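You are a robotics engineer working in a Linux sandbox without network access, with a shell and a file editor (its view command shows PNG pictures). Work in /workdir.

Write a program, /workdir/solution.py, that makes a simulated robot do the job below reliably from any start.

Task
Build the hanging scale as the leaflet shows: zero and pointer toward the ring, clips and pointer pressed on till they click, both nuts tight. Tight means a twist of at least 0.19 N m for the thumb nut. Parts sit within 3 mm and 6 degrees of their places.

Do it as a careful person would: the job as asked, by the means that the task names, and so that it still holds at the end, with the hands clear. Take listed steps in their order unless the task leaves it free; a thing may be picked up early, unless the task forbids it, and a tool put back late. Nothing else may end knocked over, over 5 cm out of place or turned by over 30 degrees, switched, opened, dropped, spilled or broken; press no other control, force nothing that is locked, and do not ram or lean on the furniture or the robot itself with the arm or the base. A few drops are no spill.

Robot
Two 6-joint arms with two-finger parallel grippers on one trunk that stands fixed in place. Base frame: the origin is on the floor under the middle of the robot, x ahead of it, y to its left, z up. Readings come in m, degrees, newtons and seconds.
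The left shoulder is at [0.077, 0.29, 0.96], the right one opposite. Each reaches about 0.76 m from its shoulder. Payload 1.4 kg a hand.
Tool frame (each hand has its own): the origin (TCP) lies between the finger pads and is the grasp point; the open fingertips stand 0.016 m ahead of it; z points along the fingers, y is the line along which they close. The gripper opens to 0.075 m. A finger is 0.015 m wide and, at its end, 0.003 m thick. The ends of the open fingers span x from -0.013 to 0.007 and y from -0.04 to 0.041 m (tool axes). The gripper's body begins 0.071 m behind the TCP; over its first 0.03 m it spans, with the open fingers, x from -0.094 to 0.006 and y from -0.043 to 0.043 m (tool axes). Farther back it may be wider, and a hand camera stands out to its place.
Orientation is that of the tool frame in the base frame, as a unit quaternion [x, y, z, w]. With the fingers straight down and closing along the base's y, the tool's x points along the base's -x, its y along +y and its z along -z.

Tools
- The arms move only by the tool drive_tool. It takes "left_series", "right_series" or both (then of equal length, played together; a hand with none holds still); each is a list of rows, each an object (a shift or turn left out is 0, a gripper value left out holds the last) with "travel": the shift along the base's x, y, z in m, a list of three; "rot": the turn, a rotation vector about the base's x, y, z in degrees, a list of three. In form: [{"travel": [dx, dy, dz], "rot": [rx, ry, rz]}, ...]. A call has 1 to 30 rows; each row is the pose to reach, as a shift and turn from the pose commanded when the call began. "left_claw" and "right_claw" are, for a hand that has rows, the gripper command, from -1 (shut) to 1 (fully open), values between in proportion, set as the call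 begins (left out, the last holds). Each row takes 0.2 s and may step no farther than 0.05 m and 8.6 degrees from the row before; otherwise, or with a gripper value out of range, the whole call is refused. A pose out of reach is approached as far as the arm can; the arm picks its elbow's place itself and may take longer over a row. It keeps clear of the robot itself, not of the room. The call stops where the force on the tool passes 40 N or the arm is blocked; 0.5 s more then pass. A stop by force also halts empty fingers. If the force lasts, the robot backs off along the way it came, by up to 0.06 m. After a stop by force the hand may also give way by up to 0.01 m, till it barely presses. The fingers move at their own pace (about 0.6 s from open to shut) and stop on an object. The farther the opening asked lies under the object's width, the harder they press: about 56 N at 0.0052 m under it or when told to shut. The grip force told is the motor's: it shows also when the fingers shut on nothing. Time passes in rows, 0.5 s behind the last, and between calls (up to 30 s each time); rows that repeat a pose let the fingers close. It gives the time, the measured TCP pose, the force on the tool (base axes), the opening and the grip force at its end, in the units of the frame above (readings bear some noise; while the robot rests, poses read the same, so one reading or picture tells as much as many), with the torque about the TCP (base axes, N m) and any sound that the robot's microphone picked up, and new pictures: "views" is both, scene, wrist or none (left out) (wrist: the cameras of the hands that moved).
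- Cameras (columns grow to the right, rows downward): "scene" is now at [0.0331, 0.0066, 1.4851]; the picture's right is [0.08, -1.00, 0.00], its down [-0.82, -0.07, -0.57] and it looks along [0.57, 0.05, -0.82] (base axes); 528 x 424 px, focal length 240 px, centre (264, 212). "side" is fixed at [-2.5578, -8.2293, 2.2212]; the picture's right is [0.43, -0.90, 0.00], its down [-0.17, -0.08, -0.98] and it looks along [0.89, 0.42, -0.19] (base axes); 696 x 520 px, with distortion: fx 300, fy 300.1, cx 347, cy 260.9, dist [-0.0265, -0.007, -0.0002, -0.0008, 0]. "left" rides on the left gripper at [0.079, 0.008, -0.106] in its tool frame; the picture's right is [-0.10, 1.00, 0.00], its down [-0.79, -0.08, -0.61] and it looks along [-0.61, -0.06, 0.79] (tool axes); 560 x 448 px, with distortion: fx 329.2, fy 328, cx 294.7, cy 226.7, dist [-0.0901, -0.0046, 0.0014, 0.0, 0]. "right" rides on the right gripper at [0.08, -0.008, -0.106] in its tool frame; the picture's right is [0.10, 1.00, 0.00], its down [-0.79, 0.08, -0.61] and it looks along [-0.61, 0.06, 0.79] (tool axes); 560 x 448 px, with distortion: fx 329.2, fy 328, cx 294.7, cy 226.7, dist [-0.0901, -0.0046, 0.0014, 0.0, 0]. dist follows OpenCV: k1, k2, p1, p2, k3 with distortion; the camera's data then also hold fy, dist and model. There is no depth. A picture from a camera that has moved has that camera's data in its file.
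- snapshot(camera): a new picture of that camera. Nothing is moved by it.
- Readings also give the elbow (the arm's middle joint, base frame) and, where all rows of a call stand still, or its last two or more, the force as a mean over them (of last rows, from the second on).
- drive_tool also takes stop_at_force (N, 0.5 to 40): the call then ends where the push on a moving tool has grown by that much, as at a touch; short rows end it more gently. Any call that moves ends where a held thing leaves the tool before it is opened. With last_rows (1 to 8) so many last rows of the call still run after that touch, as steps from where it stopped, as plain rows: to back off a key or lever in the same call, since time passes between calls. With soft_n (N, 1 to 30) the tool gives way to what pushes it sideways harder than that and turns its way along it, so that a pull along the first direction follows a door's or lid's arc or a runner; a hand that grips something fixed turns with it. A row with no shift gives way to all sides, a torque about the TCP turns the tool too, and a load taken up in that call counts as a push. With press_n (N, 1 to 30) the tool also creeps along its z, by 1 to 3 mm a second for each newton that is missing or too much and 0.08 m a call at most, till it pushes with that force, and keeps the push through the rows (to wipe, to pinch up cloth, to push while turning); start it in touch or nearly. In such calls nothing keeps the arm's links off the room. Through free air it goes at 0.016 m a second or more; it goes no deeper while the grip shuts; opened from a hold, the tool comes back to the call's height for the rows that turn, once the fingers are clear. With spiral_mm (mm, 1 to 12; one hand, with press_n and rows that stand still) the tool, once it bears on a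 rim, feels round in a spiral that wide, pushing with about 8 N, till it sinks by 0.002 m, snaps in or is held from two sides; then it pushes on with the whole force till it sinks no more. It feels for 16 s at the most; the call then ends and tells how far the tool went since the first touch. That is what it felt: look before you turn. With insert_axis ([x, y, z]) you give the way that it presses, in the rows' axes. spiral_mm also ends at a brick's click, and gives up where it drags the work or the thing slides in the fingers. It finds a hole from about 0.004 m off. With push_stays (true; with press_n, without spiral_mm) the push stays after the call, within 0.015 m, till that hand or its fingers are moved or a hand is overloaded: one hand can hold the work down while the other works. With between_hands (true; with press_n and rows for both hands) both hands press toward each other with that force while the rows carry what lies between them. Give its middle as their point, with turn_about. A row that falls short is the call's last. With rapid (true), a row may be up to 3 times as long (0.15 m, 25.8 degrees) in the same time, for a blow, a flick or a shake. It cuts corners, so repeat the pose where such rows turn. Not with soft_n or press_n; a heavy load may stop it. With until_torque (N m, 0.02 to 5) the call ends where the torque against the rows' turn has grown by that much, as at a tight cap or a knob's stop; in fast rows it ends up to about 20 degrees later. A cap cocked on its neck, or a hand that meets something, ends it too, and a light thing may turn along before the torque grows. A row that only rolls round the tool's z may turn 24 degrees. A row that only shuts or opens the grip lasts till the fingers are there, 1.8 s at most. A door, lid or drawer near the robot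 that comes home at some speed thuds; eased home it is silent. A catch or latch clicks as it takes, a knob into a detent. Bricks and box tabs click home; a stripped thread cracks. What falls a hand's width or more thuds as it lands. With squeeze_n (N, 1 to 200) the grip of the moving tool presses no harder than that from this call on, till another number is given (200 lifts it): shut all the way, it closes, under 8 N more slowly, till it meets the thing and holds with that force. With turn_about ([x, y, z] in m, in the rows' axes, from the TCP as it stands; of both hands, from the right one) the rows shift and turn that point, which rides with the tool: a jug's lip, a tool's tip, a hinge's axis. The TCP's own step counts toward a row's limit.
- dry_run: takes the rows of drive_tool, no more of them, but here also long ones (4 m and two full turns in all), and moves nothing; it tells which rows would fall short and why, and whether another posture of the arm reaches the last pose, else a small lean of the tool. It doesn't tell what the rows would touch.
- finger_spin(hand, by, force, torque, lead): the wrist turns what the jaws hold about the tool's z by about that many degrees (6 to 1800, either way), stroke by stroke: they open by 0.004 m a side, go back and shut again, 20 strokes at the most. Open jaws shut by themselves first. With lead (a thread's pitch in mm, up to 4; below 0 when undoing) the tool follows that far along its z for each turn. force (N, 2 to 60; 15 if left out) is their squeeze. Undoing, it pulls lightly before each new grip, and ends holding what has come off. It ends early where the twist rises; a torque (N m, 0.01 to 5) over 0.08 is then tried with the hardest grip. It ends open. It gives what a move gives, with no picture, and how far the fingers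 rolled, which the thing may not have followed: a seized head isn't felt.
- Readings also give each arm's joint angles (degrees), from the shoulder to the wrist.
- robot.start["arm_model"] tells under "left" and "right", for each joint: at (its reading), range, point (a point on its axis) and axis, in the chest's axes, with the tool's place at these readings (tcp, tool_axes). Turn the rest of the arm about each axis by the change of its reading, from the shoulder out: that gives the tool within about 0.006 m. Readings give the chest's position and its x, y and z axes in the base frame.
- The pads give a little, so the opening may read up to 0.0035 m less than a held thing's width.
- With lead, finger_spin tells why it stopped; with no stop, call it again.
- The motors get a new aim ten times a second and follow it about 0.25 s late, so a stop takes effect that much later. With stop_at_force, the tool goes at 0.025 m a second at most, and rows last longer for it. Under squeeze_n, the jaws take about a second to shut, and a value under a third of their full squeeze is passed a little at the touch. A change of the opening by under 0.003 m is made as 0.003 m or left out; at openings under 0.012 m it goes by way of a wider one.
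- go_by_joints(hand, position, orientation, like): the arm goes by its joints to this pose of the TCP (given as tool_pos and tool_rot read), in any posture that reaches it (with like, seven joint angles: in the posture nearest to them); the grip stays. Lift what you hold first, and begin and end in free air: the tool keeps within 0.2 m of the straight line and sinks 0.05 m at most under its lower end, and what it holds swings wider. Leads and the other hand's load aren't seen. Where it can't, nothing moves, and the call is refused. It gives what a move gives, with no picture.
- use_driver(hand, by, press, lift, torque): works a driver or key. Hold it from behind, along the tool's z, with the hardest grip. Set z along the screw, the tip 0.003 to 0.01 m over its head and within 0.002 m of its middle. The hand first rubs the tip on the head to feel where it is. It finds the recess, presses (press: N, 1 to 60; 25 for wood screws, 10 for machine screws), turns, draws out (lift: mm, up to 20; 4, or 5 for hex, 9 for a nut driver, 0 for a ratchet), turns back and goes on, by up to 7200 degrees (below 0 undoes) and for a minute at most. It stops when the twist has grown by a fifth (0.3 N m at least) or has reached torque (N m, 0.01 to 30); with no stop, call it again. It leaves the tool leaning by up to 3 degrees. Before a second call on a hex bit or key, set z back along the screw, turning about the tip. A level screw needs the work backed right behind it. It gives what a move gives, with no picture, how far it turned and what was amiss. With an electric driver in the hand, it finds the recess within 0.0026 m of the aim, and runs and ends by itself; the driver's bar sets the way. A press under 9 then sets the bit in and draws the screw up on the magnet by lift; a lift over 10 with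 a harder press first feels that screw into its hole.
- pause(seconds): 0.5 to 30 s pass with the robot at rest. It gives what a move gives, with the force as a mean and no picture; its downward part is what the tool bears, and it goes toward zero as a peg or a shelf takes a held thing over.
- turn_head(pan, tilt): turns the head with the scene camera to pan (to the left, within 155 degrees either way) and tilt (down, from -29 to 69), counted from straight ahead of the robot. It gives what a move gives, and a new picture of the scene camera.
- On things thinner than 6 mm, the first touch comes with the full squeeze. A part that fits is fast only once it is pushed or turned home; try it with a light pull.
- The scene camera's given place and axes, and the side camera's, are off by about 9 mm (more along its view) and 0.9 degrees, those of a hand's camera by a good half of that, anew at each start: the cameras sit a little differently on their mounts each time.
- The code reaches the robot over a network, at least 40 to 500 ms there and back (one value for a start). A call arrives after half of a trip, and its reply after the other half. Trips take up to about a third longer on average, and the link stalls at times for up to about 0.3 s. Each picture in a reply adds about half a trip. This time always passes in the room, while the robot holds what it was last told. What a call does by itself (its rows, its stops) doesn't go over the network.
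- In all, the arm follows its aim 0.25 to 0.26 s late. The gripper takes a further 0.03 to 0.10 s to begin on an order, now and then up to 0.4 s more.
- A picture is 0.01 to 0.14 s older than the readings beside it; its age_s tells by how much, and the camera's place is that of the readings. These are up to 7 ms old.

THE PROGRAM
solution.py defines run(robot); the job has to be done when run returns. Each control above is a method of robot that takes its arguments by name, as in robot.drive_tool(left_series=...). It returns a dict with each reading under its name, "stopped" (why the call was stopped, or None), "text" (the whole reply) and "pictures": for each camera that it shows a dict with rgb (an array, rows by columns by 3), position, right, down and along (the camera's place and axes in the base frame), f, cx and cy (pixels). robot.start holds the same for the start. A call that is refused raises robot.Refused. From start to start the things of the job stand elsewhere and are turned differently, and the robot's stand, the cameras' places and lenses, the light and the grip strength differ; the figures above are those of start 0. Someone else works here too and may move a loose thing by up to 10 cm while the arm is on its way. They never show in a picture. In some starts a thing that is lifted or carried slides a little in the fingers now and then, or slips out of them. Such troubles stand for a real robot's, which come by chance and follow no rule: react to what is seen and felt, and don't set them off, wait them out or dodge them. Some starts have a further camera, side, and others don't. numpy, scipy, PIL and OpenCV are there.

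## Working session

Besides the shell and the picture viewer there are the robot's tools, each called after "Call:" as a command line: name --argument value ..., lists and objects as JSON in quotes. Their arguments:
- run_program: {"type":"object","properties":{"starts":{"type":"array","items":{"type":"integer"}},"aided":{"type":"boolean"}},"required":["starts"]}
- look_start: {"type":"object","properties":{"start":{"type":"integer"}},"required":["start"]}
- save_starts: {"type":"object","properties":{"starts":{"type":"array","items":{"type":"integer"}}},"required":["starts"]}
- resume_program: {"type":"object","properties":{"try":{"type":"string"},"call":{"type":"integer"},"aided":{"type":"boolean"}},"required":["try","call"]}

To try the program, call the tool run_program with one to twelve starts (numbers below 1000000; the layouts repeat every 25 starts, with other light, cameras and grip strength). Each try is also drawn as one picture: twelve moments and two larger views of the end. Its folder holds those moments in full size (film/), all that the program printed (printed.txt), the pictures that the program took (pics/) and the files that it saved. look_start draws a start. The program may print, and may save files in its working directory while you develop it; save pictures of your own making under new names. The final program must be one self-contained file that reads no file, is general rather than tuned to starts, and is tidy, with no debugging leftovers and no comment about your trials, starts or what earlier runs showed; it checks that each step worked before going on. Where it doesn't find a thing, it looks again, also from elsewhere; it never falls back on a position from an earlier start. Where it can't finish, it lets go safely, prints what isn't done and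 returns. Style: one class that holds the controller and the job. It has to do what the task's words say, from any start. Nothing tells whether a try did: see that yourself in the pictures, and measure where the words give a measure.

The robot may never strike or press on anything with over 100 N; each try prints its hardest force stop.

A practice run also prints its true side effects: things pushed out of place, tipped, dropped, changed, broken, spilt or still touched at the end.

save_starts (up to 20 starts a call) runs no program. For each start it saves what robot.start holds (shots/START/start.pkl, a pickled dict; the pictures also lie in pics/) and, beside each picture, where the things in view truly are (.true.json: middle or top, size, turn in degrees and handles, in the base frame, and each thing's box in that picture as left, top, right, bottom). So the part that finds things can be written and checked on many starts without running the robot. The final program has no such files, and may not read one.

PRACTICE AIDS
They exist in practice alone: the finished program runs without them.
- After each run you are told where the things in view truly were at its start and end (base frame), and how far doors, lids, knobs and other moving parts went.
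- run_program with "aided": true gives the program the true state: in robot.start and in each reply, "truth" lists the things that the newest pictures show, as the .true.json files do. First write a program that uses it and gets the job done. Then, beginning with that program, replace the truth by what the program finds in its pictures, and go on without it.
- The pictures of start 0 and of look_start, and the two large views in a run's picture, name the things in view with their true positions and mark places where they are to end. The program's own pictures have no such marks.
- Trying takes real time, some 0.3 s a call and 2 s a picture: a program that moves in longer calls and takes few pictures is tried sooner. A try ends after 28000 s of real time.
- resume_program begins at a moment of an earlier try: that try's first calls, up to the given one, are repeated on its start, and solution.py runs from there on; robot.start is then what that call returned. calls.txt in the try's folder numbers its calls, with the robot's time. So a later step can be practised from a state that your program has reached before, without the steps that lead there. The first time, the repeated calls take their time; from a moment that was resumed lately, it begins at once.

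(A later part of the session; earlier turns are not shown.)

```bash
cd /workdir && cat src/p8.py
```

```text
    # ------------------------------------------------------------ fitting the parts

    def fitted(self, kind, index):
        """The part that sits in a seat; None if there is none."""
        return next((t for t in self.all(kind) if t['seat'] is not None and length(gap(t['seat'], SEATS[kind][index])[:2]) < 0.02), None)

    def check_case(self, view, spin=2):
        found = self.see(view, self.case, (3, 2, 0.5, spin), 8)
        if found['share'] < 0.55:
            found = max(found, self.see(view, self.case, (6, 3, 1, 2 * spin), 25), key=lambda found: found['share'])
        if found['share'] > 0.35:
            self.case['T'] = found['T']
        return found['share'] > 0.35

    def offset(self, thing, seat, aside=False):
        """How a held part lies off its seat, by a picture that shows both. Unless it is aside, the cover hides the case's ears."""
        view = self.look(thing['hand'])
        if not self.check_hold(thing, view):
            raise Mishap(f"the {thing['kind']} has slipped")
        if not self.check_case(view, 0.02 if thing['kind'] == 'cover' and not aside else 2):
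            raise Mishap('the case has moved')
        x = gap(self.case['T'] @ seat, self.pose(thing))
        if length(x[3:]) > ASKEW:
            raise Mishap(f"the {thing['kind']} is held the wrong way")
        return x

    def aim(self, thing, seat, height, close):
        """Brings a held part to a height over its seat."""
        hand, size = thing['hand'], np.abs(POINTS[thing['kind']][:, :2]).max()
        for _ in range(5):
            x = np.r_[height * UP, 0, 0, 0] - self.offset(thing, seat)
            straight = length(x[3:5]) < 1.2 * DEG and abs(x[5]) * size < 1.5 * close
            if straight and length(x[:2]) < close and abs(x[2]) < 2 * MM:
                break
            goal = frame(x[:3]) @ self.tool(hand) if straight else raised(self.case['T'] @ seat, height) @ inv(thing['hold'])
            self.settle(hand, goal, 0.7 * close, 3)

    def gauge(self, thing, seat):
        """Touches the cover's rim with a held nut, to learn just how high the nut is."""
        rim = frame((-0.026 * np.sign(seat[0, 3]), 0, RIM - seat[2, 3])) @ seat
        self.travel(thing['hand'], raised(self.case['T'] @ rim, 0.02) @ inv(thing['hold']))
        self.aim(thing, rim, 0.014, 1.5 * MM)
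        self.press(thing['hand'], 3, 0.02)
        self.reckon(thing, self.pose(thing)[2, 3] - self.offset(thing, rim)[2])
        self.lift(thing['hand'], 0.008)

    def insert(self, thing, seat):
        """Lowers a held part onto its seat. Where it bears on a pin's top instead, it is aimed anew or felt into place."""
        hand, kind = thing['hand'], thing['kind']
        gates = np.array(GATES[kind]) * MM - seat[2, 3]
        top, gate = max(gates[0] + 0.012, 0.072 - seat[2, 3]), gates[0]
        for attempt, nudge in enumerate(NUDGES):
            if kind == 'cover':
                self.travel(hand, raised(self.case['T'] @ frame((0, 0.035 * (-1) ** attempt, 0)) @ seat, top) @ inv(thing['hold']))
                self.offset(thing, seat, True)
            elif not attempt:
                self.travel(hand, raised(self.case['T'] @ seat, top) @ inv(thing['hold']))
                self.aim(thing, seat, top, 1.5 * MM)
            self.settle(hand, raised(self.case['T'] @ seat, gate + 4 * MM) @ inv(thing['hold']), MM, 2)
            self.aim(thing, seat @ nudge, gate + 4 * MM, 0.6 * MM)
            self.press(hand, 4, gate + 4 * MM)
            x = self.offset(thing, seat)
            if attempt % 2 and kind != 'nut' and x[2] > min(0.5 * gates[-1], 6 * MM) and length(x[:2]) < 4 * MM:
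                self.press(hand, 7, 0, spiral_mm=3)
                x = self.offset(thing, seat)
            if length(x[:2]) > 4 * MM:
                gate = gates[0]
            elif x[2] < 0.5 * gates[-1]:
                return
            else:
                gate = gates[np.abs(gates - x[2]).argmin()]
                self.reckon(thing, self.pose(thing)[2, 3] + np.clip(gate - x[2], -3 * MM, 3 * MM) * (kind not in ('cover', 'nut')))
            self.lift(hand, gate + 4 * MM - x[2])
        raise Mishap(f'the {kind} does not go on')

    def snap(self, thing):
        """Presses a part home till it is heard to click."""
        for force in (10, 18, 26, 26):
            if 'snap' in self.heard or 'click' in self.heard:
                break
            self.bear(thing['hand'], [self.tool(thing['hand'])] * 4, thing['hold'][:3, 3], -force * UP)
        if 'snap' not in self.heard and 'click' not in self.heard:
            raise Mishap(f"the {thing['kind']} does not click")

    def tighten(self, index):
        """Runs a nut down its stud stroke by stroke till it is snug, then slowly turns it tight."""
        nut, seat, snug, tight = self.fitted('nut', index), SEATS['nut'][index], False, False
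        cost = self.spinning(index, self.case['T'][None])[0]
        if np.isinf(cost.min()):
            raise RuntimeError('a nut is out of reach')
        k, span, first = np.unravel_index(cost.argmin(), cost.shape)
        hand, poses = HANDS[k], seat @ np.roll(SPINS, -first, 0)[:STROKES[span] + 1]
        self.make_way(hand)
        self.travel(hand, raised(self.case['T'] @ poses[0], 0.03), 0.038)
        for stroke in range(120):
            if (snug or stroke % 2 == 0) and not self.check_case(self.look(hand)):
                break
            if not stroke:
                self.settle(hand, raised(self.case['T'] @ poses[0], 0.018), MM, 2)
            self.settle(hand, self.case['T'] @ poses[0], MM, 2)
            self.grip(hand, 0)
            if self.opening(hand) < 0.02:
                break
            path = seat @ turn('z', -np.arange(1.5, 16, 1.5)) @ inv(seat) @ poses[0] if snug else poses[1:]
            resisted = not self.drive(hand, self.case['T'] @ path, until_torque=TIGHT if snug else SNUG)
            turned = -gap(self.case['T'] @ poses[0], self.tool(hand))[5]
            nut['seat'] = raised(seat, max(nut['seat'][2, 3] - seat[2, 3] - PITCH * turned / (2 * np.pi), -THREAD))
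            if snug and (resisted or self.now[hand + '_wrist_torque'][2] > TIGHT):
                tight = True
                break
            back = poses[round(turned / (7.5 * DEG))::-1]
            self.drive(hand, [self.tool(hand)] * 2 + list(self.case['T'] @ back), 0.036)
            snug = resisted
        seat = raised(seat, -THREAD) if tight else nut['seat']
        nut.update(hand=hand, hold=inv(self.tool(hand)) @ self.pose(nut), seat=None)
        self.release(nut, seat, tight)
        if not tight:
            raise Mishap('a nut is not tight')

    def seat_of(self, kind, index):
        """Where a part is to go in the case. A spring goes by the pins of the two bars as they truly lie."""
        seat = SEATS[kind][index]
        if kind == 'spring':
            a, b = [carry(self.all(bar)[0]['seat'], (seat[0, 3], 0, 0)) for bar in ('hook bar', 'hanger')]
            seat = frame((*(a + b)[:2] / 2, seat[2, 3])) @ turn('z', np.degrees(np.arctan2(a[0] - b[0], b[1] - a[1])))
        return seat

    def release(self, thing, seat, fast=False):
        """Lets a part go and looks, from several sides if need be, whether it sits in its place. Gives its heading's error.

        A part that was felt or heard to be fast counts as in place in any case."""
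        hand, kind = thing['hand'], thing['kind']
        self.let_go(thing)
        thing['T'] = self.case['T'] @ seat
        for again in range(4):
            view = self.glance(middle(kind, thing['T']), close_range(kind)) if again else self.look(hand)
            if view and self.check_case(view):
                found = self.see(view, thing, (1.5, 0.3, 0.05, 2 if kind != 'cover' else 0.3), 6, self.case['T'] @ seat)
                x = gap(self.case['T'] @ seat, found['T'])
                if found['share'] > 0.5 and length(x[:2]) < 2.4 * MM and (found['headed'] or kind != 'dial'):
                    thing['seat'], self.views = inv(self.case['T']) @ found['T'], []
                    return x[5] / DEG
        if fast:
            thing['seat'], self.views = seat, []
            return 0
        self.seek(thing)
        raise Mishap(f'the {kind} is not in its place')

    def straighten(self, thing, hand, grasp, seat):
        """Takes hold of a part on its pin again and turns it true."""
        kind = thing['kind']
        G, width = self.grasps[kind]['tool'][grasp], self.grasps[kind]['width'][grasp]
        self.make_way(hand)
        self.travel(hand, raised(self.pose(thing) @ G, 0.03), width + 8 * MM)
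        for height in (0.016, 0.012):
            self.check_case(self.look(hand))
            self.settle(hand, raised(self.pose(thing) @ G, height), 0.7 * MM, 3)
        self.lower(hand, self.pose(thing) @ G, 0)
        self.grip(hand, 0)
        thing.update(hand=hand, hold=inv(self.tool(hand)) @ self.pose(thing), seat=None, share=0.8)
        for _ in range(2):
            error, axis = self.offset(thing, seat)[5] / DEG, frame(self.pose(thing)[:3, 3])
            self.settle(hand, axis @ turn('z', -error) @ inv(axis) @ self.tool(hand), 0.6 * MM, 2)

    def fit_part(self, kind, index):
        if np.isinf(self.seating(kind, index, self.case['T'][None]).min()):
            self.move_case([(kind, index)])
        final = self.seating(kind, index, self.case['T'][None])[0]
        thing = min((t for t in self.loose() if t['kind'] == kind), key=lambda t: self.route(t, final.min(0))[0])
        self.fetch(thing, final.min(0))
        hand, grasp, self.heard = thing['hand'], thing['grasp'], ''
        seat = alike(kind, self.seat_of(kind, index))[final[:, HANDS.index(hand), grasp].argmin()]
        if kind == 'nut':
            self.gauge(thing, seat)
        self.insert(thing, seat)
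        if kind in CLICKING:
            self.snap(thing)
        error = self.release(thing, seat, kind in CLICKING)
        for _ in range(3):
            if abs(error) > SKEW.get(kind, 180):
                self.straighten(thing, hand, grasp, seat)
                error = self.release(thing, seat, kind in CLICKING)
        if kind in SKEW and abs(error) > 5:
            raise RuntimeError(f'the {kind} does not sit straight')

    # ------------------------------------------------------------ the job

    def do_step(self, kind, index):
        if not self.fitted(kind, index):
            self.fit_part(kind, index)
        if kind == 'nut':
            self.tighten(index)

    def empty_hands(self):
        """Puts down what the hands hold. What has fallen out of them is looked for."""
        for thing in [t for t in self.things if t['hand']]:
            hand, kind = thing['hand'], thing['kind']
            self.lift(hand, 0.02)
            if self.opening(hand) < 0.7 * MM:
                T = self.pose(thing)
                thing.update(T=raised(T, self.ground([thing])[cells(T[:2, 3])] - T[2, 3]), hand=None)
                self.seek(thing)
            elif kind == 'case':
                self.put(thing, self.site)
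            else:
                k, grasp = HANDS.index(hand), thing['grasp']
                goals, costs = min(self.stopovers(kind, self.terrain()), key=lambda stop: stop[1][:, k, grasp].min())
                self.put(thing, goals[costs[:, k, grasp].argmin()])
                self.shun(thing, grasp)

    def persist(self, step, *arguments):
        """Does a step; after a mishap, gets things back in order and tries again."""
        for attempt in range(6):
            try:
                if attempt:
                    self.empty_hands()
                    self.seek_case()
                return step(*arguments)
            except Mishap as mishap:
                print(f'Trying again: {mishap}.')
        raise RuntimeError('a step failed again and again')

    def build(self):
        left = list(ORDER)
        try:
            self.survey()
            self.persist(self.move_case, ORDER)
            while left:
                self.persist(self.do_step, *left[0])
                left.pop(0)
            print('The scale is built.')
        except (RuntimeError, Mishap, self.robot.Refused) as trouble:
            print(f'Stopped, as {trouble}. Not fitted:', ', '.join(kind for kind, _ in left))
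        for step in (self.empty_hands, lambda: self.park('left'), lambda: self.park('right')):
            try:
                step()
            except (RuntimeError, Mishap, self.robot.Refused) as trouble:
                print(f'While clearing the hands, {trouble}.')
```

```bash
cd /workdir && cat src/p4.py
```

```text
# ---------------------------------------------------------------- the robot and its job

SIGHT = np.array([-np.sin(19 * DEG), 0, np.cos(19 * DEG)])  # from a hand's camera, clear of the fingertips
LOOKS = np.array([turn('z', way) @ turn('y', -pitch) @ DOWN @ turn('z', roll)
                  for way in range(-90, 91, 15) for pitch in range(-20, 51, 10) for roll in (-50, -25, 0, 25, 50)])
PRODS = np.array([turn('z', way) @ turn('y', -pitch) @ DOWN @ turn('z', roll) for way in range(-45, 46, 15)
                  for pitch in (0, 15, 30, 40, 47, 52, 56, 60) for roll in range(-90, 91, 30)])
STIFFNESS = np.array([255, 255, 255, 14, 14, 10])  # of the joints, in N m a radian
JOINT_DOUBT = np.array([0.6, 0.6, 0.6, 3.5, 2, 3]) * DEG
CHAIN = np.eye(6) + np.pad(np.tril(np.ones((3, 3)), -1), (1, 2))  # a link's pitch takes in the errors of those before it
AHEAD = frame((0.33, 0, 0.05)) @ DOWN  # from an arm's root: about here its readings tell the tool's place best
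SHUT, SPARE = 4 * MM, 11 * MM  # the opening for looking, and how much wider than a part the fingers come down
GAZE = unit(np.array([-0.079, 0, 0.116]))  # from a hand's camera to its fingertips
SPINS = frame(0.019 * UP) @ turn('z', np.arange(0, -360, -7.5)) @ DOWN @ frame(-TIP)  # tool poses on a nut, clockwise
STROKES = (16, 12, 8, 6)  # how many of them a stroke may go through
PITCH, THREAD = 1 * MM, 5.8 * MM
SNUG, TIGHT = 0.2, 0.32  # N m; a nut needs 0.19
SKEW = {'hook bar': 1.3, 'hanger': 1.3, 'dial': 2.5, 'pointer': 2.5}  # degrees past which a part is turned true again
ASKEW = 25 * DEG  # a part that is turned farther than this from what was planned is planned for anew
NUDGES = frame(np.array([(0, 0, 0)] * 3 + [(1, 0, 0), (-0.5, 0.9, 0), (-0.5, -0.9, 0), (0, 0, 0), (0, 0, 0)]) * MM)
STOPOVER, CLEARING = 4, 3  # the costs of putting a part down on the way, and of moving one out of the way
CHART = MAP_CORNER + CELL * np.stack(np.meshgrid(*[np.arange(1.5, n, 4) for n in MAP_SIZE], indexing='ij'), -1)


class Mishap(Exception):
    """A step went wrong in a way that another try may mend."""


class ScaleBuilder:
    def __init__(self, robot):
        self.robot, self.now, self.heard = robot, robot.start, ''
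        self.given_root, self.root, self.given_mount, self.mount, self.finger_fit, self.offsets = {}, {}, {}, {}, {}, {}
        for hand in HANDS:
            joints = robot.start['arm_model'][hand]['point']
            self.root[hand] = self.given_root[hand] = np.array([*joints[0][:2], joints[1][2]]) + robot.start['chest position']
            self.mount[hand] = self.given_mount[hand] = inv(self.read(hand)) @ make_view(robot.start['pictures'][hand])['read']
            self.offsets[hand] = np.zeros(6)
        self.bench = 0.74  # a bench's usual height, till it is measured
        self.things, self.marks, self.sightings, self.views, self.site, self.kept = [], [], [], [], None, []
        self.edge, self.tall, self.home = np.float32(CHART[[0, 0, -1, -1], [0, -1, -1, 0]]), np.zeros(MAP_SIZE, bool), None
        self.top, self.unseen = np.ones((2, *CHART.shape[:2]), bool)
        self.counts = {material: np.zeros(CHART.shape[:2]) for material in ('bench', 'wood', 'paper')}
        self.grasps, self.seats = {kind: make_grasps(kind) for kind in PINCHES}, {}

    # ------------------------------------------------------------ where things are

    def read(self, hand):
        return frame(self.now[hand + '_tool_pos'], Rot.from_quat(self.now[hand + '_tool_rot']).as_matrix())

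    def opening(self, hand):
        return self.now[hand + '_grip_width']

    def angles(self, hand, reading):
        return arm_angles(self.given_root[hand], reading)[0]

    def corrected(self, hand, reading):
        return arm_pose(self.root[hand], self.angles(hand, reading) + self.offsets[hand])

    def as_read(self, hand, T):
        return arm_pose(self.given_root[hand], arm_angles(self.root[hand], T)[0] - self.offsets[hand])

    def tool(self, hand):
        return self.corrected(hand, self.read(hand))

    def add(self, kind, T):
        self.things.append(dict(kind=kind, T=T, hand=None, hold=None, seat=None, misses=0, drawn=[]))
        return self.things[-1]

    def all(self, kind):
        return [thing for thing in self.things if thing['kind'] == kind]

    @property
    def case(self):
        return self.all('case')[0]

    def loose(self):
        return [thing for thing in self.things if thing['kind'] in SEATS and thing['seat'] is None]

    def forget(self, thing):
        self.things = [t for t in self.things if t is not thing]

    def pose(self, thing):
        if thing['hand']:
            return self.tool(thing['hand']) @ thing['hold']
        return thing['T'] if thing['seat'] is None else self.pose(self.case) @ thing['seat']

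    def carried(self, thing):
        return thing['hand'] or thing['seat'] is not None and self.case['hand']

    def terrain(self, without=(), caution=1):
        """The heights of all that stands on the bench; with caution, also of what may stand there."""
        standing = [t for t in self.things if not self.carried(t)
                    and not any(t is w or w['kind'] == 'case' and t['seat'] is not None for w in without)]
        unknown = max([0] + [POINTS[kind][:, 2].max() + 0.008 for kind, n in KIT.items() if len(self.all(kind)) < n])
        H = height_map([(SHAPES[t['kind']], self.pose(t)) for t in standing], self.bench + caution * unknown)
        H[self.tall] = self.bench + caution * 0.25
        return H

    # ------------------------------------------------------------ moving

    def call(self, name, **arguments):
        self.now = getattr(self.robot, name)(**arguments)
        self.heard += ''.join(line for line in self.now['text'].splitlines() if line.startswith('heard'))
        return self.now

    def strain(self, hand, T):
        """How awkward tool poses are for an arm; inf where it can't take them."""
        q, stretch = arm_angles(self.root[hand], T)
        way, upper, fore, pitch, swing, roll = np.moveaxis(np.degrees(q - self.offsets[hand]), -1, 0)
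        wrist, roll = np.abs(fore - pitch - 13.8), np.abs(roll)
        can = (stretch < 0.513) & (upper - fore > 14) & (upper - fore < 145) & (wrist < 85) & (roll < 115)
        ahead = (T[..., 0, :3] @ BULK.T).min(-1) + T[..., 0, 3]  # of the robot's own body
        can &= (np.abs(swing) < 75) & (np.abs(way) < 95) & (ahead > 0.183)
        excess = (stretch - 0.45) / 0.04, (roll - 95) / 18, (wrist - 72) / 12, (0.25 - stretch) / 0.05, (0.205 - ahead) / 0.015
        cost = sum(np.maximum(x, 0) ** 2 for x in excess)
        return np.where(can, cost, np.inf)

    def within_reach(self, hand, T):
        """Poses drawn in toward the shoulder as far as the elbow needs."""
        q = arm_angles(self.root[hand], T)[0]
        lack = np.maximum(14 * DEG - (q[..., 1] - q[..., 2]), 0) / 2
        q[..., 1] += lack
        q[..., 2] -= lack
        return arm_pose(self.root[hand], q)

    def drive(self, hand, path, opening=None, **options):
        """Leads the tool through true poses. Tells whether it went on to the end."""
        goals = np.array([self.read(hand), *self.as_read(hand, np.array(path))])
        if opening is not None:
            options[hand + '_claw'] = float(np.clip(opening / 0.0375 - 1, -1, 1))
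        for i in range(1, len(goals), 30):
            steps = gap(goals[i - 1], goals[i:i + 30])
            rows = [dict(travel=s[:3].tolist(), rot=np.degrees(s[3:]).tolist()) for s in steps]
            if self.call('drive_tool', **{hand + '_series': rows}, **options)['stopped']:
                return False
        return True

    def bear(self, hand, path, point, force):
        """Leads the tool along a path while a point of it pushes with a force. The soft joints get the lead that this takes."""
        q = arm_angles(self.root[hand], np.array([path[0]] * 6 + list(path) + [path[-1]] * 4))[0]
        places = (arm_pose(self.root[hand], q[:, None] + 1e-4 * np.c_[np.zeros(6), CHAIN].T) @ np.r_[point, 1])[..., :3]
        lead = (places[:, 1:] - places[:, :1]) / 1e-4 @ force / STIFFNESS @ CHAIN.T
        share = np.r_[np.arange(1, 7) / 6, np.ones(len(path)), np.arange(3, -1, -1) / 4]
        self.drive(hand, arm_pose(self.root[hand], q + share[:, None] * lead))

    def straight(self, start, goal, step=0.025):
        x = gap(start, goal)
        n = int(max(length(x[:3]) / step, length(x[3:]) / (5 * DEG))) + 1
        x = np.outer(np.arange(1, n + 1) / n, x)
        return frame(start[:3, 3] + x[:, :3], Rot.from_rotvec(x[:, 3:]).as_matrix() @ start[:3, :3])

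    def swing(self, hand, start, goal, step):
        """A path on which all joints turn evenly."""
        a, b = arm_angles(self.root[hand], np.array([start, goal]))[0]
        fine = arm_pose(self.root[hand], np.linspace(a, b, 41))
        x = gap(fine[:-1], fine[1:])
        rows = np.r_[0, np.cumsum(np.maximum(length(x[:, :3]) / step, length(x[:, 3:]) / (6.5 * DEG)))]
        u = np.interp(np.linspace(0, rows[-1], int(rows[-1]) + 2), rows, np.linspace(0, 1, 41))
        return arm_pose(self.root[hand], a + u[:, None] * (b - a))

    def slide_to(self, hand, goal, step=0.025, **options):
        return self.drive(hand, self.within_reach(hand, self.straight(self.tool(hand), goal, step)), **options)

    def settle(self, hand, goal, close=0.5 * MM, tries=4):
        """Goes straight to a pose, and corrects till the readings agree."""
        for _ in range(tries):
            x = gap(self.tool(hand), goal)
            if length(x[:2]) < close and abs(x[2]) < 1.5 * close and length(x[3:]) < close / 0.06:
                break
            self.slide_to(hand, goal)

    def load(self, hand):
        """Points of what a hand carries, in its tool's frame."""
        to_tool = inv(self.tool(hand))
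        return [carry(to_tool @ self.pose(t), FLESH[t['kind']]) for t in self.things if self.carried(t) == hand]

    def travel(self, hand, goal, opening=None):
        """Goes to a pose through free air: up as far as needed, over, and down."""
        H, start, load = cv2.dilate(self.terrain(), disc(8)), self.tool(hand), self.load(hand)
        points = np.vstack([gripper_points(w) for w in {self.opening(hand), opening or self.opening(hand)}] + load)
        step = 0.022 if load else 0.035
        for level in min(start[2, 3], goal[2, 3]) + np.arange(0, 0.2, 0.012):
            a, b = [raised(T, max(0, level - T[2, 3])) for T in (start, goal)]
            over = self.swing(hand, *self.within_reach(hand, np.array([a, b])), step)
            if clearance(H, self.swing(hand, over[0], over[-1], 0.008), points).min() > 0.014:
                break
        up = self.straight(start, a, step) if a[2, 3] > start[2, 3] + MM else over[:0]
        down = [b, *self.straight(b, goal, step)] if b[2, 3] > goal[2, 3] + MM else []
        if not self.drive(hand, self.within_reach(hand, np.array([*up, *over, *down, goal])), opening):
            self.slide_to(hand, raised(self.tool(hand), 0.03))
            raise Mishap('the arm met something on its way, or lost its load')

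    def park(self, hand, lift=0):
        side = np.sign(self.root[hand][1])
        rest = frame(self.root[hand] + (0.17, side * 0.13, lift)) @ turn('z', side * 35) @ DOWN
        if length(gap(self.tool(hand), rest)[:3]) > 0.025:
            self.travel(hand, rest)

    def make_way(self, hand):
        self.park(HANDS[1 - HANDS.index(hand)])

    # ------------------------------------------------------------ looking

    def look(self, hand):
        """A view from a hand's camera, or from the head's if there is no hand."""
        view = make_view(self.robot.snapshot(camera=hand or 'scene')['pictures'][hand or 'scene'])
        view.update(hand=hand)
        if hand:
            view.update(fingers=finger_solids(hand, self.opening(hand)), reading=view['read'] @ inv(self.given_mount[hand]))
        return view

    def camera(self, view):
        return self.corrected(view['hand'], view['reading']) @ self.mount[view['hand']] if view['hand'] else view['read']

    def scenery(self, view, without=()):
        """All that a view may show, as solids with their poses in the camera's frame. The fingers come first."""
        to_camera = inv(self.camera(view))
        scene = [(view['fingers'], inv(self.mount[view['hand']]))] if view['hand'] else []
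        return scene + [(SHAPES[t['kind']], to_camera @ self.pose(t)) for t in self.things if not any(t is w for w in without)]

    def see(self, view, thing, errors, search=0, guess=None):
        """Fits a thing to a view; errors is what doubt() takes. The pose found is in the base frame."""
        kind, C, T = thing['kind'], self.camera(view), self.pose(thing) if guess is None else guess
        seated = [t for t in self.things if t['seat'] is not None] if kind == 'case' else []
        solids = SHAPES[kind] + [s for t in seated for s in moved(SHAPES[t['kind']], t['seat'])]
        others = self.scenery(view, [thing] + seated)
        found = fit(view, solids, inv(C) @ T, doubt(T, *errors), others, (8, 5, 3, 2) if search > 10 else (4, 3, 2), search)
        headed = HEADINGS[kind](view, found['T']) if kind == 'clip' or kind in HEADINGS and errors[3] >= 2 else None
        if headed is not None and headed is not found['T']:
            found = fit(view, solids, headed, doubt(T, 1, errors[1] / 2, errors[2] / 2, 2), others, (4, 3, 2))
        return dict(found, seen=found['T'], T=C @ found['T'], headed=headed is not None)

    def vantages(self, hand, target, distance):
        """Tool poses from which a hand's camera sees a point, and their costs."""
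        way = target - self.root[hand]
        tools = turn('z', np.degrees(np.arctan2(way[1], way[0]))) @ LOOKS
        tools[:, :3, 3] = target - tools[:, :3, :3] @ (self.mount[hand][:3, 3] + distance * SIGHT)
        cost = self.strain(hand, tools) + 6 * (1 + (tools[:, :3, :3] @ SIGHT)[:, 2])
        tools, cost = tools[np.isfinite(cost)], cost[np.isfinite(cost)]
        free = clearance(cv2.dilate(self.terrain(), disc(12)), tools, gripper_points(SHUT)) > 0.02
        return tools[free], cost[free]

    def look_at(self, hand, target, distance, unlike=(), novelty=1.5):
        """A view of a point with shut fingers, from a posture unlike those of the given views; None if there is none."""
        tools, cost = self.vantages(hand, np.array(target), distance)
        if not len(tools):
            return None
        earlier = [self.angles(hand, view['reading']) for view in unlike if view['hand'] == hand]
        if earlier:
            q = arm_angles(self.root[hand], tools)[0]
            cost = cost - novelty * length((q[:, None] - earlier) * (2, 2, 2, 2, 2, 1)).min(1)
        self.make_way(hand)
        self.travel(hand, tools[cost.argmin()], SHUT)
        return self.look(hand)

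    # ------------------------------------------------------------ learning the errors of the arms and cameras

    def find_fingers(self, view):
        """Tells from the open fingers how a hand's camera truly sits."""
        hand = view['hand']
        given = self.given_mount[hand]
        A = np.kron(np.eye(2), given[:3, :3])
        A[:3, 3:] = np.cross(given[:3, 3], given[:3, :3].T).T
        spread = A @ np.diag(np.square([0.004, 0.004, 0.005, 0.006, 0.006, 0.006])) @ A.T
        found = max((fit(view, view['fingers'], inv(given), spread, (), (10, 6, 4, 3, 2), 40, frame(UP * z) @ inv(given))
                     for z in (-0.008, 0, 0.008)), key=lambda found: found['share'])
        if found['share'] > 0.65:
            self.finger_fit[hand], self.mount[hand] = found, inv(found['T'])
        return hand in self.finger_fit

    def mark_case(self, height):
        """Begins to use the case, where it stands this high over the bench, as a mark to measure the arms by."""
        self.marks.append(dict(height=height, place=np.r_[self.case['T'][:2, 3], heading(self.case['T']) * DEG]))

    def note_case(self, view, found):
        noise = 4 * found['cov'] + doubt(found['T'], 0.8, 0.8, 0.2, 0.2)
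        self.sightings.append(dict(hand=view['hand'], q=self.angles(view['hand'], view['reading']), seen=found['seen'],
                                   weight=np.linalg.inv(np.linalg.cholesky(noise)), mark=len(self.marks) - 1))

    def calibrate(self):
        """Finds the errors of the arms and cameras, the bench's height and the marks that agree with all sightings."""
        side, mark, q, seen, weight = [np.array([HANDS.index(s[k]) if k == 'hand' else s[k] for s in self.sightings])
                                       for k in ('hand', 'mark', 'q', 'seen', 'weight')]
        given, places = np.array([self.given_root[h] for h in HANDS]), np.array([m['place'] for m in self.marks])
        fingers = np.array([self.finger_fit[h]['T'] for h in HANDS])
        slack = np.array([np.linalg.cholesky(2 * self.finger_fit[h]['cov']) for h in HANDS])
        heights, ahead = np.array([m['height'] for m in self.marks]), arm_angles(np.zeros(3), AHEAD)[0]

        def unpack(x):
            arms, place = x[:30].reshape(2, 15), places + x[31:].reshape(-1, 3) * (0.01, 0.01, 0.05)
            offsets, bench = (arms[:, :6] * JOINT_DOUBT) @ CHAIN.T, self.bench + 0.01 * x[30]
            roots = given + AHEAD[:3, 3] - arm_pose(np.zeros(3), ahead + offsets)[:, :3, 3] + 3 * MM * arms[:, 6:9]
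            mounts = inv(fingers @ twist((slack @ arms[:, 9:, None])[..., 0]))
            marks = frame(np.c_[place[:, :2], bench + heights]) @ turn('z', np.degrees(place[:, 2]))
            return offsets, roots, mounts, bench, place, marks

        def misses(x):
            offsets, roots, mounts, _, _, marks = unpack(x)
            miss = untwist(inv(arm_pose(roots[side], q + offsets[side]) @ mounts[side] @ seen) @ marks[mark])
            miss = (weight @ miss[..., None])[..., 0]
            return np.r_[(miss / (1 + (miss ** 2).mean(1, keepdims=True) / 3) ** 0.4).ravel(), x[:30], x[30:] / 10]

        *arms, self.bench, place, marks = unpack(least_squares(misses, np.zeros(31 + places.size), max_nfev=25).x)
        self.offsets, self.root, self.mount = [dict(zip(HANDS, x)) for x in arms]
        self.case['T'] = marks[-1]
        for m, p in zip(self.marks, place):
            m['place'] = p
```

```bash
cd /workdir && cat src/p2.py | head -125; cat src/dbg.py
```

```text
# ---------------------------------------------------------------- the parts (mm; z up from their foot, y to the ring)

def crossbar():
    return [box(-41, 41, -5, 5, 0, 6, 'steel'), box(-9, 9, -9, 9, 0, 6.5, 'steel'), hole(0, 0, 6.5, 3.2),
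            tube(-34, 0, 6, 15.5, 2, 'steel'), tube(34, 0, 6, 15.5, 2, 'steel')]


def both_sides(make):
    return make(-1) + make(1)


SHAPES = {
    'case': [tube(0, 0, 0, 4.1, 85.3, 'blue'), tube(0, 0, 4.1, 23.2, 2.1, 'steel'),
             tube(0, 0, 4.1, 45.8, 85.3, 'blue', 81.7, (-84.5, 85.4)), tube(0, 0, 4.1, 45.8, 85.3, 'blue', 81.7, (94.6, 264.5)),
             tube(0, 52, 4.1, 16.2, 2.5, 'steel'), tube(0, -48, 4.1, 16.2, 2.5, 'steel')] + both_sides(lambda k: [
                 box(k * 84, k * 118, -12.3, 12.3, 39.6, 45.2, 'blue'), tube(k * 106, 0, 45.2, 64.4, 2.9, 'steel'),
                 tube(k * 58, 0, 4.1, 22, 5.7, 'steel'), tube(k * 58, 0, 22, 34.4, 2.9, 'steel'),
                 tube(k * 53.9, 53.9, 4.1, 41.8, 3.3, 'blue'), tube(k * 53.9, -53.9, 4.1, 41.8, 3.3, 'blue')]),
    'hook bar': crossbar() + [box(-4, 4, -52, 0, 0, 6, 'steel'), box(9.8, 16, 0, 69, 0, 6, 'steel'), box(8, 9.9, 9, 69, 0, 6, 'steel', False),
                              tube(0, -74, 1.2, 4.4, 17.4, 'steel', 11.7, (-135, 90))],
    'hanger': crossbar() + [box(-4, 4, 0, 51, 0, 6, 'steel'), tube(0, 68.1, 1, 6, 18.8, 'steel', 12)],
    'spring': [tube(0, 6.5, -33.7, 33.7, 6.55, 'black', lying=True)] + both_sides(
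        lambda k: [tube(0, k * 50, 6.3, 6.5, 6.1, 'black', 4)]),
    'pinion': [tube(0, 0, 0, 10, 7.5, 'brass'), tube(0, 0, 10, 52.8, 5.7, 'brass'), tube(0, 0, 52.8, 60, 2.8, 'brass')],
    'bridge': [box(-68, 68, -10, 10, 0, 5.5, 'zinc'), hole(0, 0, 5.5, 6.26), hole(-58, 0, 5.5, 3.1), hole(58, 0, 5.5, 3.1)],
    'clip': [tube(0, 0, 1, 10, 7.8, 'black'), tube(0, 0, 10, 11.8, 6.5, 'black'), tube(0, 0, 0, 1, 7.2, 'black'), hole(0, 0, 0, 3)],
    'dial': [tube(0, 0, 0, 2, 80.5, 'paper'), tube(0, 0, 1.98, 2.02, 78, 'red', 75.3), tube(0, 0, 2, 10.4, 13.5, 'black', 6.8),
             prism([(0, 61.5), (6.2, 76), (-6.2, 76)], 1.98, 2.02, 'red')],
    'pointer': [tube(0, 0, 0, 11.3, 7.8, 'red'), prism([(-3.6, 6), (3.6, 6), (0.8, 67), (-0.8, 67)], 0, 1.7, 'red'),
                prism([(-3.7, -6), (3.7, -6), (6.1, -24.9), (-6.1, -24.9)], 0, 1.7, 'red')],
    'cover': [tube(0, 0, 0, 26.4, 86.3, 'blue', 78), tube(0, 0, 26.4, 30, 83.3, 'blue', 76.8), tube(0, 0, 27.4, 27.5, 76.8, 'glass')]
    + both_sides(lambda k: [box(k * 84, k * 119, -12.2, 12.2, 0, 9.6, 'blue'), hole(k * 106, 0, 9.6, 3.35)]),
    'nut': [tube(0, 0, 0, 21, 5.7, 'brass'), tube(0, 0, 21, 33, 12.7, 'brass'), hole(0, 0, 0, 3.3)],
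    'cradle': [box(-129, 129, -80, 80, 0, 18, 'wood')] + both_sides(lambda k: [
        tube(k * x, j * y, 18, z, 6, 'wood') for j in (-1, 1) for x, y, z in ((65, 65, 41), (101, 19, 62))]),
    'board': [box(-130, 130, -55, 55, 0, 8, 'wood'), box(-4, 4, 8, 48, 8, 17, 'wood'), box(-89, -81, 8, 48, 8, 17, 'wood'),
              tube(50, -27, 8, 18, 2, 'steel'), tube(105, -27, 8, 18, 2, 'steel')],
}
SITE = [tube(0, 0, 0, 50, 105, 'blue'), box(-135, 135, -25, 25, 0, 70, 'blue'), box(-25, 25, -150, 150, 0, 20, 'blue')]
POINTS = {kind: corners(solids) for kind, solids in SHAPES.items()}
MIDDLE = {kind: (p.min(0) + p.max(0)) / 2 for kind, p in POINTS.items()}
KIT = {'board': 1, 'pinion': 1, 'cover': 1, 'dial': 1, 'hook bar': 1, 'hanger': 1, 'bridge': 1, 'spring': 2, 'pointer': 1,
       'nut': 2, 'clip': 2}
CRADLE, RIM = 18 * MM, 76 * MM  # the heights of the cradle, and of the cover's rim in the case
ROUND = ('pinion', 'clip', 'nut')
CLICKING = ('clip', 'pointer')
BULKY = ('board', 'dial', 'cover')  # these seldom show whole in a close view
TWO_WAYS = ('spring', 'bridge', 'cover')

# Where each part sits in the case.
SEATS = {kind: [frame(np.array(p) * MM) for p in places] for kind, places in {
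    'hook bar': [(0, -48, 4)], 'hanger': [(0, 52, 4)], 'spring': [(-34, 2, 6), (34, 2, 6)],
    'pinion': [(0, 0, 4)], 'bridge': [(0, 0, 22)], 'clip': [(-58, 0, 28), (58, 0, 28)], 'dial': [(0, 0, 42)],
    'pointer': [(0, 0, 58)], 'cover': [(0, 0, 46)], 'nut': [(-106, 0, 61.3), (106, 0, 61.3)]}.items()}
# The heights in the case at which a part's foot meets what it goes over.
GATES = {'hook bar': [17.5], 'hanger': [17.5], 'spring': [15], 'pinion': [24], 'bridge': [57, 35.5], 'clip': [35.5],
         'dial': [57], 'pointer': [64], 'cover': [65.5], 'nut': [66]}
ORDER = [(kind, i) for kind, seats in SEATS.items() for i in range(len(seats))]

# Where each part can be pinched: x, y, z, heading of the closing line, width, reach of the tips past that point, cost.
BAR = [(x, 0, 3.5, 90, 10, 2.5, abs(x) / 20) for x in (-25, -21, -17, 17, 21, 25)]
PINCHES = {
    'case': [(83.5 * np.cos(a * DEG), 83.5 * np.sin(a * DEG), 37, a, 3.7, 12, 0)
             for q in range(0, 360, 90) for a in (q + 22, q + 29, q + 62, q + 72)],
    'hook bar': BAR + [(12.4, y, 3.5, 0, 7.5, 2.5, np.hypot(y, 12) / 20) for y in (18, 26, 40, 58)]
    + [(0, -y, 3.5, 0, 8, 2.5, y / 20) for y in (18, 23, 45)],
    'hanger': BAR + [(0, y, 3.5, 0, 8, 2.5, y / 20) for y in (18, 42)],
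    'spring': [(0, y, 6.5, 0, 13, 4.5, abs(y) / 20) for y in (-22, 0, 22)],
    'pinion': [(0, 0, 42, 0, 11.4, 9, 0), (0, 0, 40, 0, 11.4, 4, 1)],
    'bridge': [(x, 0, 3.2, 90, 20, 2.2, abs(x) / 25) for x in (-50, -20, 0, 20, 50)],
    'clip': [(0, 0, 5.6, 0, 15.2, 4, 0), (0, 0, 6.7, 0, 15.2, 2.5, 0.5), (0, 0, 4.5, 0, 15.2, 2.5, 0.7)],
    'dial': [(0, 0, 6.8, a, 26, 3.3, 1.5 * (abs(a - 90) > 45)) for a in np.arange(22.5, 180, 45)],
    'pointer': [(0, 0, 6.8, a, 15.6, 3.6, abs(a) / 90) for a in range(-90, 90, 15)],
    'cover': [(x, 0, 5, 90, 24.4, 4, 0) for x in (-111, -104, 104, 111)],
    'nut': [(0, 0, 27, 0, 25.4, 6, 0), (0, 0, 27, 0, 25.4, 3, 3)],
}
# Where else a fingertip can press on a part to draw it nearer.
HANDLES = {kind: [(r * np.cos(a), r * np.sin(a), 0) for a in np.radians(np.arange(0, 360, 20))] for kind, r in (('dial', 62), ('cover', 64))}


def middle(kind, T):
    return carry(T, MIDDLE[kind])


def close_range(kind):
    """The distance from which a part shows well."""
    return 0.19 + 0.45 * np.ptp(POINTS[kind], axis=0).max()


def flesh(solids):
    """Points that fill solids, some 7 mm apart."""
    p = np.vstack([(b + u * (b[:, None] - b)).reshape(-1, 3) for s in solids for b in s['blocks']
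                   for u in np.linspace(0, 0.5, 2 + int(np.ptp(b, axis=0).max() / 0.016))])
    return p[np.unique(np.rint(p / 0.007), axis=0, return_index=True)[1]]


FLESH = {kind: flesh(SHAPES[kind]) for kind in PINCHES}


def footprint(kind, T):
    """Points that cover a part as seen from above."""
    p = carry(T, FLESH[kind])[:, :2]
    return p[np.unique(np.rint(p / 0.007), axis=0, return_index=True)[1]]


def trailed(kind, T, handle, step):
    """The pose of a part after a point of it is drawn along the bench by a short step."""
    p = carry(T, FLESH[kind]) - handle
    angle = -np.cross(p.mean(0), step)[2] / (p[:, :2] ** 2).sum(1).mean()
    return frame(handle + step) @ turn('z', np.degrees(angle)) @ frame(-handle) @ T


def alike(kind, T):
    """The poses of a part that can't be told from T. A round part on its side has its x axis level."""
    if kind in TWO_WAYS:
        return T @ turn('z', [0, 180])
    if kind not in ROUND:
        return T[None]
    if abs(T[2, 2]) > 0.94:
        return T @ turn('z', np.arange(0, 360, 15))
    return T @ turn('z', np.degrees(np.arctan2(-T[2, 0], T[2, 1])) + np.array([0, 180]))


def rests(kind, step):

import pickle, time, traceback, os
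np.set_printoptions(precision=1, suppress=True, linewidth=220)
LOG = open('log.txt', 'w')
def log(*a): print(*a, file=LOG, flush=True)
NAMES={'scale case':'case','ring hanger':'hanger','hook bar':'hook bar','coil spring':'spring','brass pinion':'pinion','bearing bridge':'bridge','push clip':'clip','thumb nut':'nut','scale pointer':'pointer','scale dial':'dial','glazed cover':'cover'}
MID={'case':(0,0,33),'hanger':(0,40.5,8),'hook bar':(0,-11.5,8.5),'spring':(0,0,6.5),'pinion':(0,0,30),'bridge':(0,0,3),'clip':(0,0,6),'nut':(0,0,16.5),'pointer':(0,21,6),'dial':(0,0,5.5),'cover':(0,0,15)}
def true_pose(t): return frame(t['centre'])@turn('z',t['yaw'])@frame(-np.array(MID[NAMES[t['name']]])*MM)
def mmdeg(x): return x*np.r_[[1e3]*3,[1/DEG]*3]
def brief(T): return '%s h%.1f t%.1f'%(T[:3,3]*1e3,heading(T),np.degrees(np.arccos(np.clip(T[2,2],-1,1))))
class Counter:
    def __init__(c,robot,n): c.robot,c.n,c.start,c.last,c.Refused=robot,n,robot.start,None,robot.Refused
    def __getattr__(c,name):
        def f(**k):
            c.n+=1; c.last=getattr(c.robot,name)(**k); return c.last
        return f
class Dev(ScaleBuilder):
    tag=''; verbose=False; keep=True
    def __init__(s,robot,resume=None):
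        s.shots=[]; s.t0=time.process_time()
        if resume:
            d=pickle.load(open(resume,'rb')); s.__dict__.update(d['state']); s.robot=Counter(robot,d['n'])
            if 'v2' not in d['state']:
                s.bench+=.0011; s.case['T']=raised(s.case['T'],.0011)
                for t in s.things:
                    if t['seat'] is not None: t['seat']=raised(t['seat'],-.0011)
            s.v2=1; s.heard=''
            for t in s.things: t.setdefault('drawn',[])
            s.grasps,s.seats,s.views={kind: make_grasps(kind) for kind in PINCHES},{},[]
        else: super().__init__(Counter(robot,0)); s.v2=1
    def checkpoint(s,name):
        if not s.keep: return
        st={k:v for k,v in s.__dict__.items() if k not in('robot','grasps','seats','views','shots','t0','verbose','keep','route','fetch')}
        st['now']={k:v for k,v in s.now.items() if k!='pictures'}; st['counts']={k:v.astype(np.float32) for k,v in st['counts'].items()}
        pickle.dump(dict(state=st,n=s.robot.n),open('ck_%d.pkl'%s.robot.n,'wb')); log('CHECKPOINT',name,s.robot.n,'t=%.0f'%s.now['clock'])
    def look(s,hand):
        v=super().look(hand); v['n']=s.robot.n; tr=s.robot.last.get('truth')
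        s.shots.append(dict(n=v['n'],hand=hand,opening=hand and s.opening(hand),truth=tr,tag=s.tag,camera=s.camera(v),mount=hand and s.mount[hand],reading=v.get('reading'),
                            poses=[(t['kind'],s.pose(t),t['hand'],t['seat'] is not None) for t in s.things],fits=[]))
        return v
    def see(s,view,thing,*a,**k):
        f=super().see(view,thing,*a,**k)
        if 'T' in thing:
            log('  see #%d'%view['n'],(view['hand'] or 'h')[0],thing['kind'],round(f['share'],2),f['count'],mmdeg(gap(s.pose(thing),f['T'])))
            if s.shots and s.shots[-1]['n']==view['n']: s.shots[-1]['fits'].append((thing['kind'],f['T'],f['share']))
        return f
    def call(s,name,**k):
        r=super().call(name,**k)
        if r['stopped']: log('  STOP',s.robot.n,name,r['stopped'])
        if s.verbose or name!='drive_tool' or any(x in k for x in('press_n','stop_at_force','until_torque')):
            h=k.get('hand') or ('left' if 'left_series' in k else 'right')
            log('  call',s.robot.n,name,{a:b for a,b in k.items() if 'series' not in a and a!='insert_axis'},h[0],s.tool(h)[:3,3]*1e3,'F',np.array(r[h+'_ft_force']),'w %.1f'%(1e3*s.opening(h)),r[h+'_finger_force'],s.extra(r))
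        elif s.extra(r): log('  note',s.robot.n,s.extra(r))
        return r
    def extra(s,r):
        keys=('stops so far','mean force','joints allow','clock','_tool_','_ft_force','_wrist_torque','_grip_width','_finger_force','_joint angles','_elbow','chest ','head pan')
        return ' | '.join(l for l in r['text'].split('\n') if l.strip() and not any(k in l.split(':')[0] for k in keys))[:400]
    def rel(s,kind,seat=None):
        tr=[t for t in (s.shots[-1]['truth'] or []) if t['name'] in NAMES]
        c=[true_pose(t) for t in tr if NAMES[t['name']]=='case']; p=[true_pose(t) for t in tr if NAMES[t['name']]==kind]
        if not c or not p: return 'n/a'
        seat=SEATS[kind][0] if seat is None else seat
        x=min((mmdeg(gap(seat,inv(c[0])@T)) for T in p),key=lambda x:length(x[:3]))
        if kind in TWO_WAYS: x[5]=(x[5]+90)%180-90
        x[5]*=kind not in ROUND; return np.r_[x[[0,1,2,5]],min([t for t in tr if NAMES[t['name']]==kind],key=lambda t:length((inv(c[0])@true_pose(t))[:3,3]-seat[:3,3]))['tilt']]
    def add(s,kind,T):
        if T is not None: log('add',kind,brief(T@frame(MIDDLE[kind])),'#%d'%s.robot.n)
        return super().add(kind,T)
    def face_case(s,v): r=super().face_case(v); log('votes',r)
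    def save(s): pickle.dump(s.shots,open('shots.pkl','wb'))
    def mem(s): import resource; return resource.getrusage(0).ru_maxrss//1024
say=print
def print(*a,**k): log(*a) if 'file' not in k else say(*a,**k)
def run(robot):
    s=Dev(robot,RESUME)
    try: experiment(s)
    except Exception as e: log(traceback.format_exc()); say('ERR',repr(e)[:200])
    say(len(s.shots),'views, clock',round(s.now['clock']),'calls',s.robot.n,'cpu',round(time.process_time()-s.t0),'MB',s.mem()); s.save()
def traced(name,show):
    def f(s,*a,**k):
        log('>',name,*show(s,*a,**k),'[call %d]'%s.robot.n); s.tag=name; t=time.process_time()
        r=getattr(ScaleBuilder,name)(s,*a,**k)
        if name=='route': log('<route %.1f'%r[0],r[1],r[2],'tilt %.0f'%slant(r[3]@s.grasps[a[0]['kind']]['tool'][r[2]],UP),'from',brief(r[3]),'to',None if r[4] is None else brief(r[4]),'cpu %.1f'%(time.process_time()-t))
        elif name=='work_spot': log('<spot',brief(r))
        elif name=='lower': log('<left %.1f'%(r*1e3),'Fz',s.now[a[0]+'_ft_force'][2])
        elif name=='grip': log('<w %.1f'%(1e3*s.opening(a[0])))
        elif name in('take','fit_part','insert'): log('<',name,r)
        return r
    setattr(Dev,name,f)
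for n in('seek','take','put','draw_near','route'): traced(n,lambda s,t,*a,**k:(t['kind'],))
for n in('work_spot','move_case','empty_hands','seek_case'): traced(n,lambda s,*a,**k:())
def quiet(name,show):
    def f(s,*a,**k):
        r=getattr(ScaleBuilder,name)(s,*a,**k); log('  '+name,show(s,r,*a)); return r
    setattr(Dev,name,f)
quiet('lower',lambda s,r,h,*a:'left %.1f Fz %.1f'%(r*1e3,s.now[h+'_ft_force'][2]))
quiet('grip',lambda s,r,h,*a:'w %.1f'%(1e3*s.opening(h)))
for n in('fit_part','tighten'): traced(n,lambda s,*a,**k:a)
for n in('insert','straighten','gauge'): traced(n,lambda s,t,*a,**k:(t['kind'],))
quiet('offset',lambda s,r,t,seat,*a:'#%d %s true %s'%(s.robot.n,mmdeg(r*1)@np.kron(np.eye(2),s.case['T'][:3,:3]),s.rel(t['kind'],seat)))
def _settle(s,hand,goal,*a,**k):
    n=s.robot.n; ScaleBuilder.settle(s,hand,goal,*a,**k)
    if s.tag=='insert' and s.loud: log('  settle',s.robot.n-n,mmdeg(gap(goal,s.tool(hand)))[:3]@s.case['T'][:3,:3])
Dev.settle=_settle; Dev.loud=False

def _release(s,thing,seat,*a):
    try: r=ScaleBuilder.release(s,thing,seat,*a)
    finally: log('RELEASE',thing['kind'],'#%d'%s.robot.n,'est',None if thing['seat'] is None else mmdeg(gap(seat,thing['seat']))[[0,1,5]],'true',s.rel(thing['kind'],seat))
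    return r
Dev.release=_release
def _persist(s,step,*a):
    try: ScaleBuilder.persist(s,step,*a)
    except Exception: log(traceback.format_exc()); raise
    s.checkpoint('%s %s'%(s.tag,a if len(a)!=1 else ''))
Dev.persist=_persist
def _survey(s): ScaleBuilder.survey(s); s.checkpoint('survey')
Dev.survey=_survey

def _bear(s,hand,path,point,force):
    ScaleBuilder.bear(s,hand,path,point,force); log('  bear',s.robot.n,force,'moved',mmdeg(gap(path[-1],s.tool(hand))),'F',np.array(s.now[hand+'_ft_force']),s.heard[-20:])
Dev.bear=_bear
def final(s):
    v=s.glance(middle('case',s.case['T']),0.33); s.park('left'); s.park('right')
    if v: log('FINAL',' | '.join('%s %s'%(k,s.rel(k,SEATS[k][i])) for k,i in ORDER))
```

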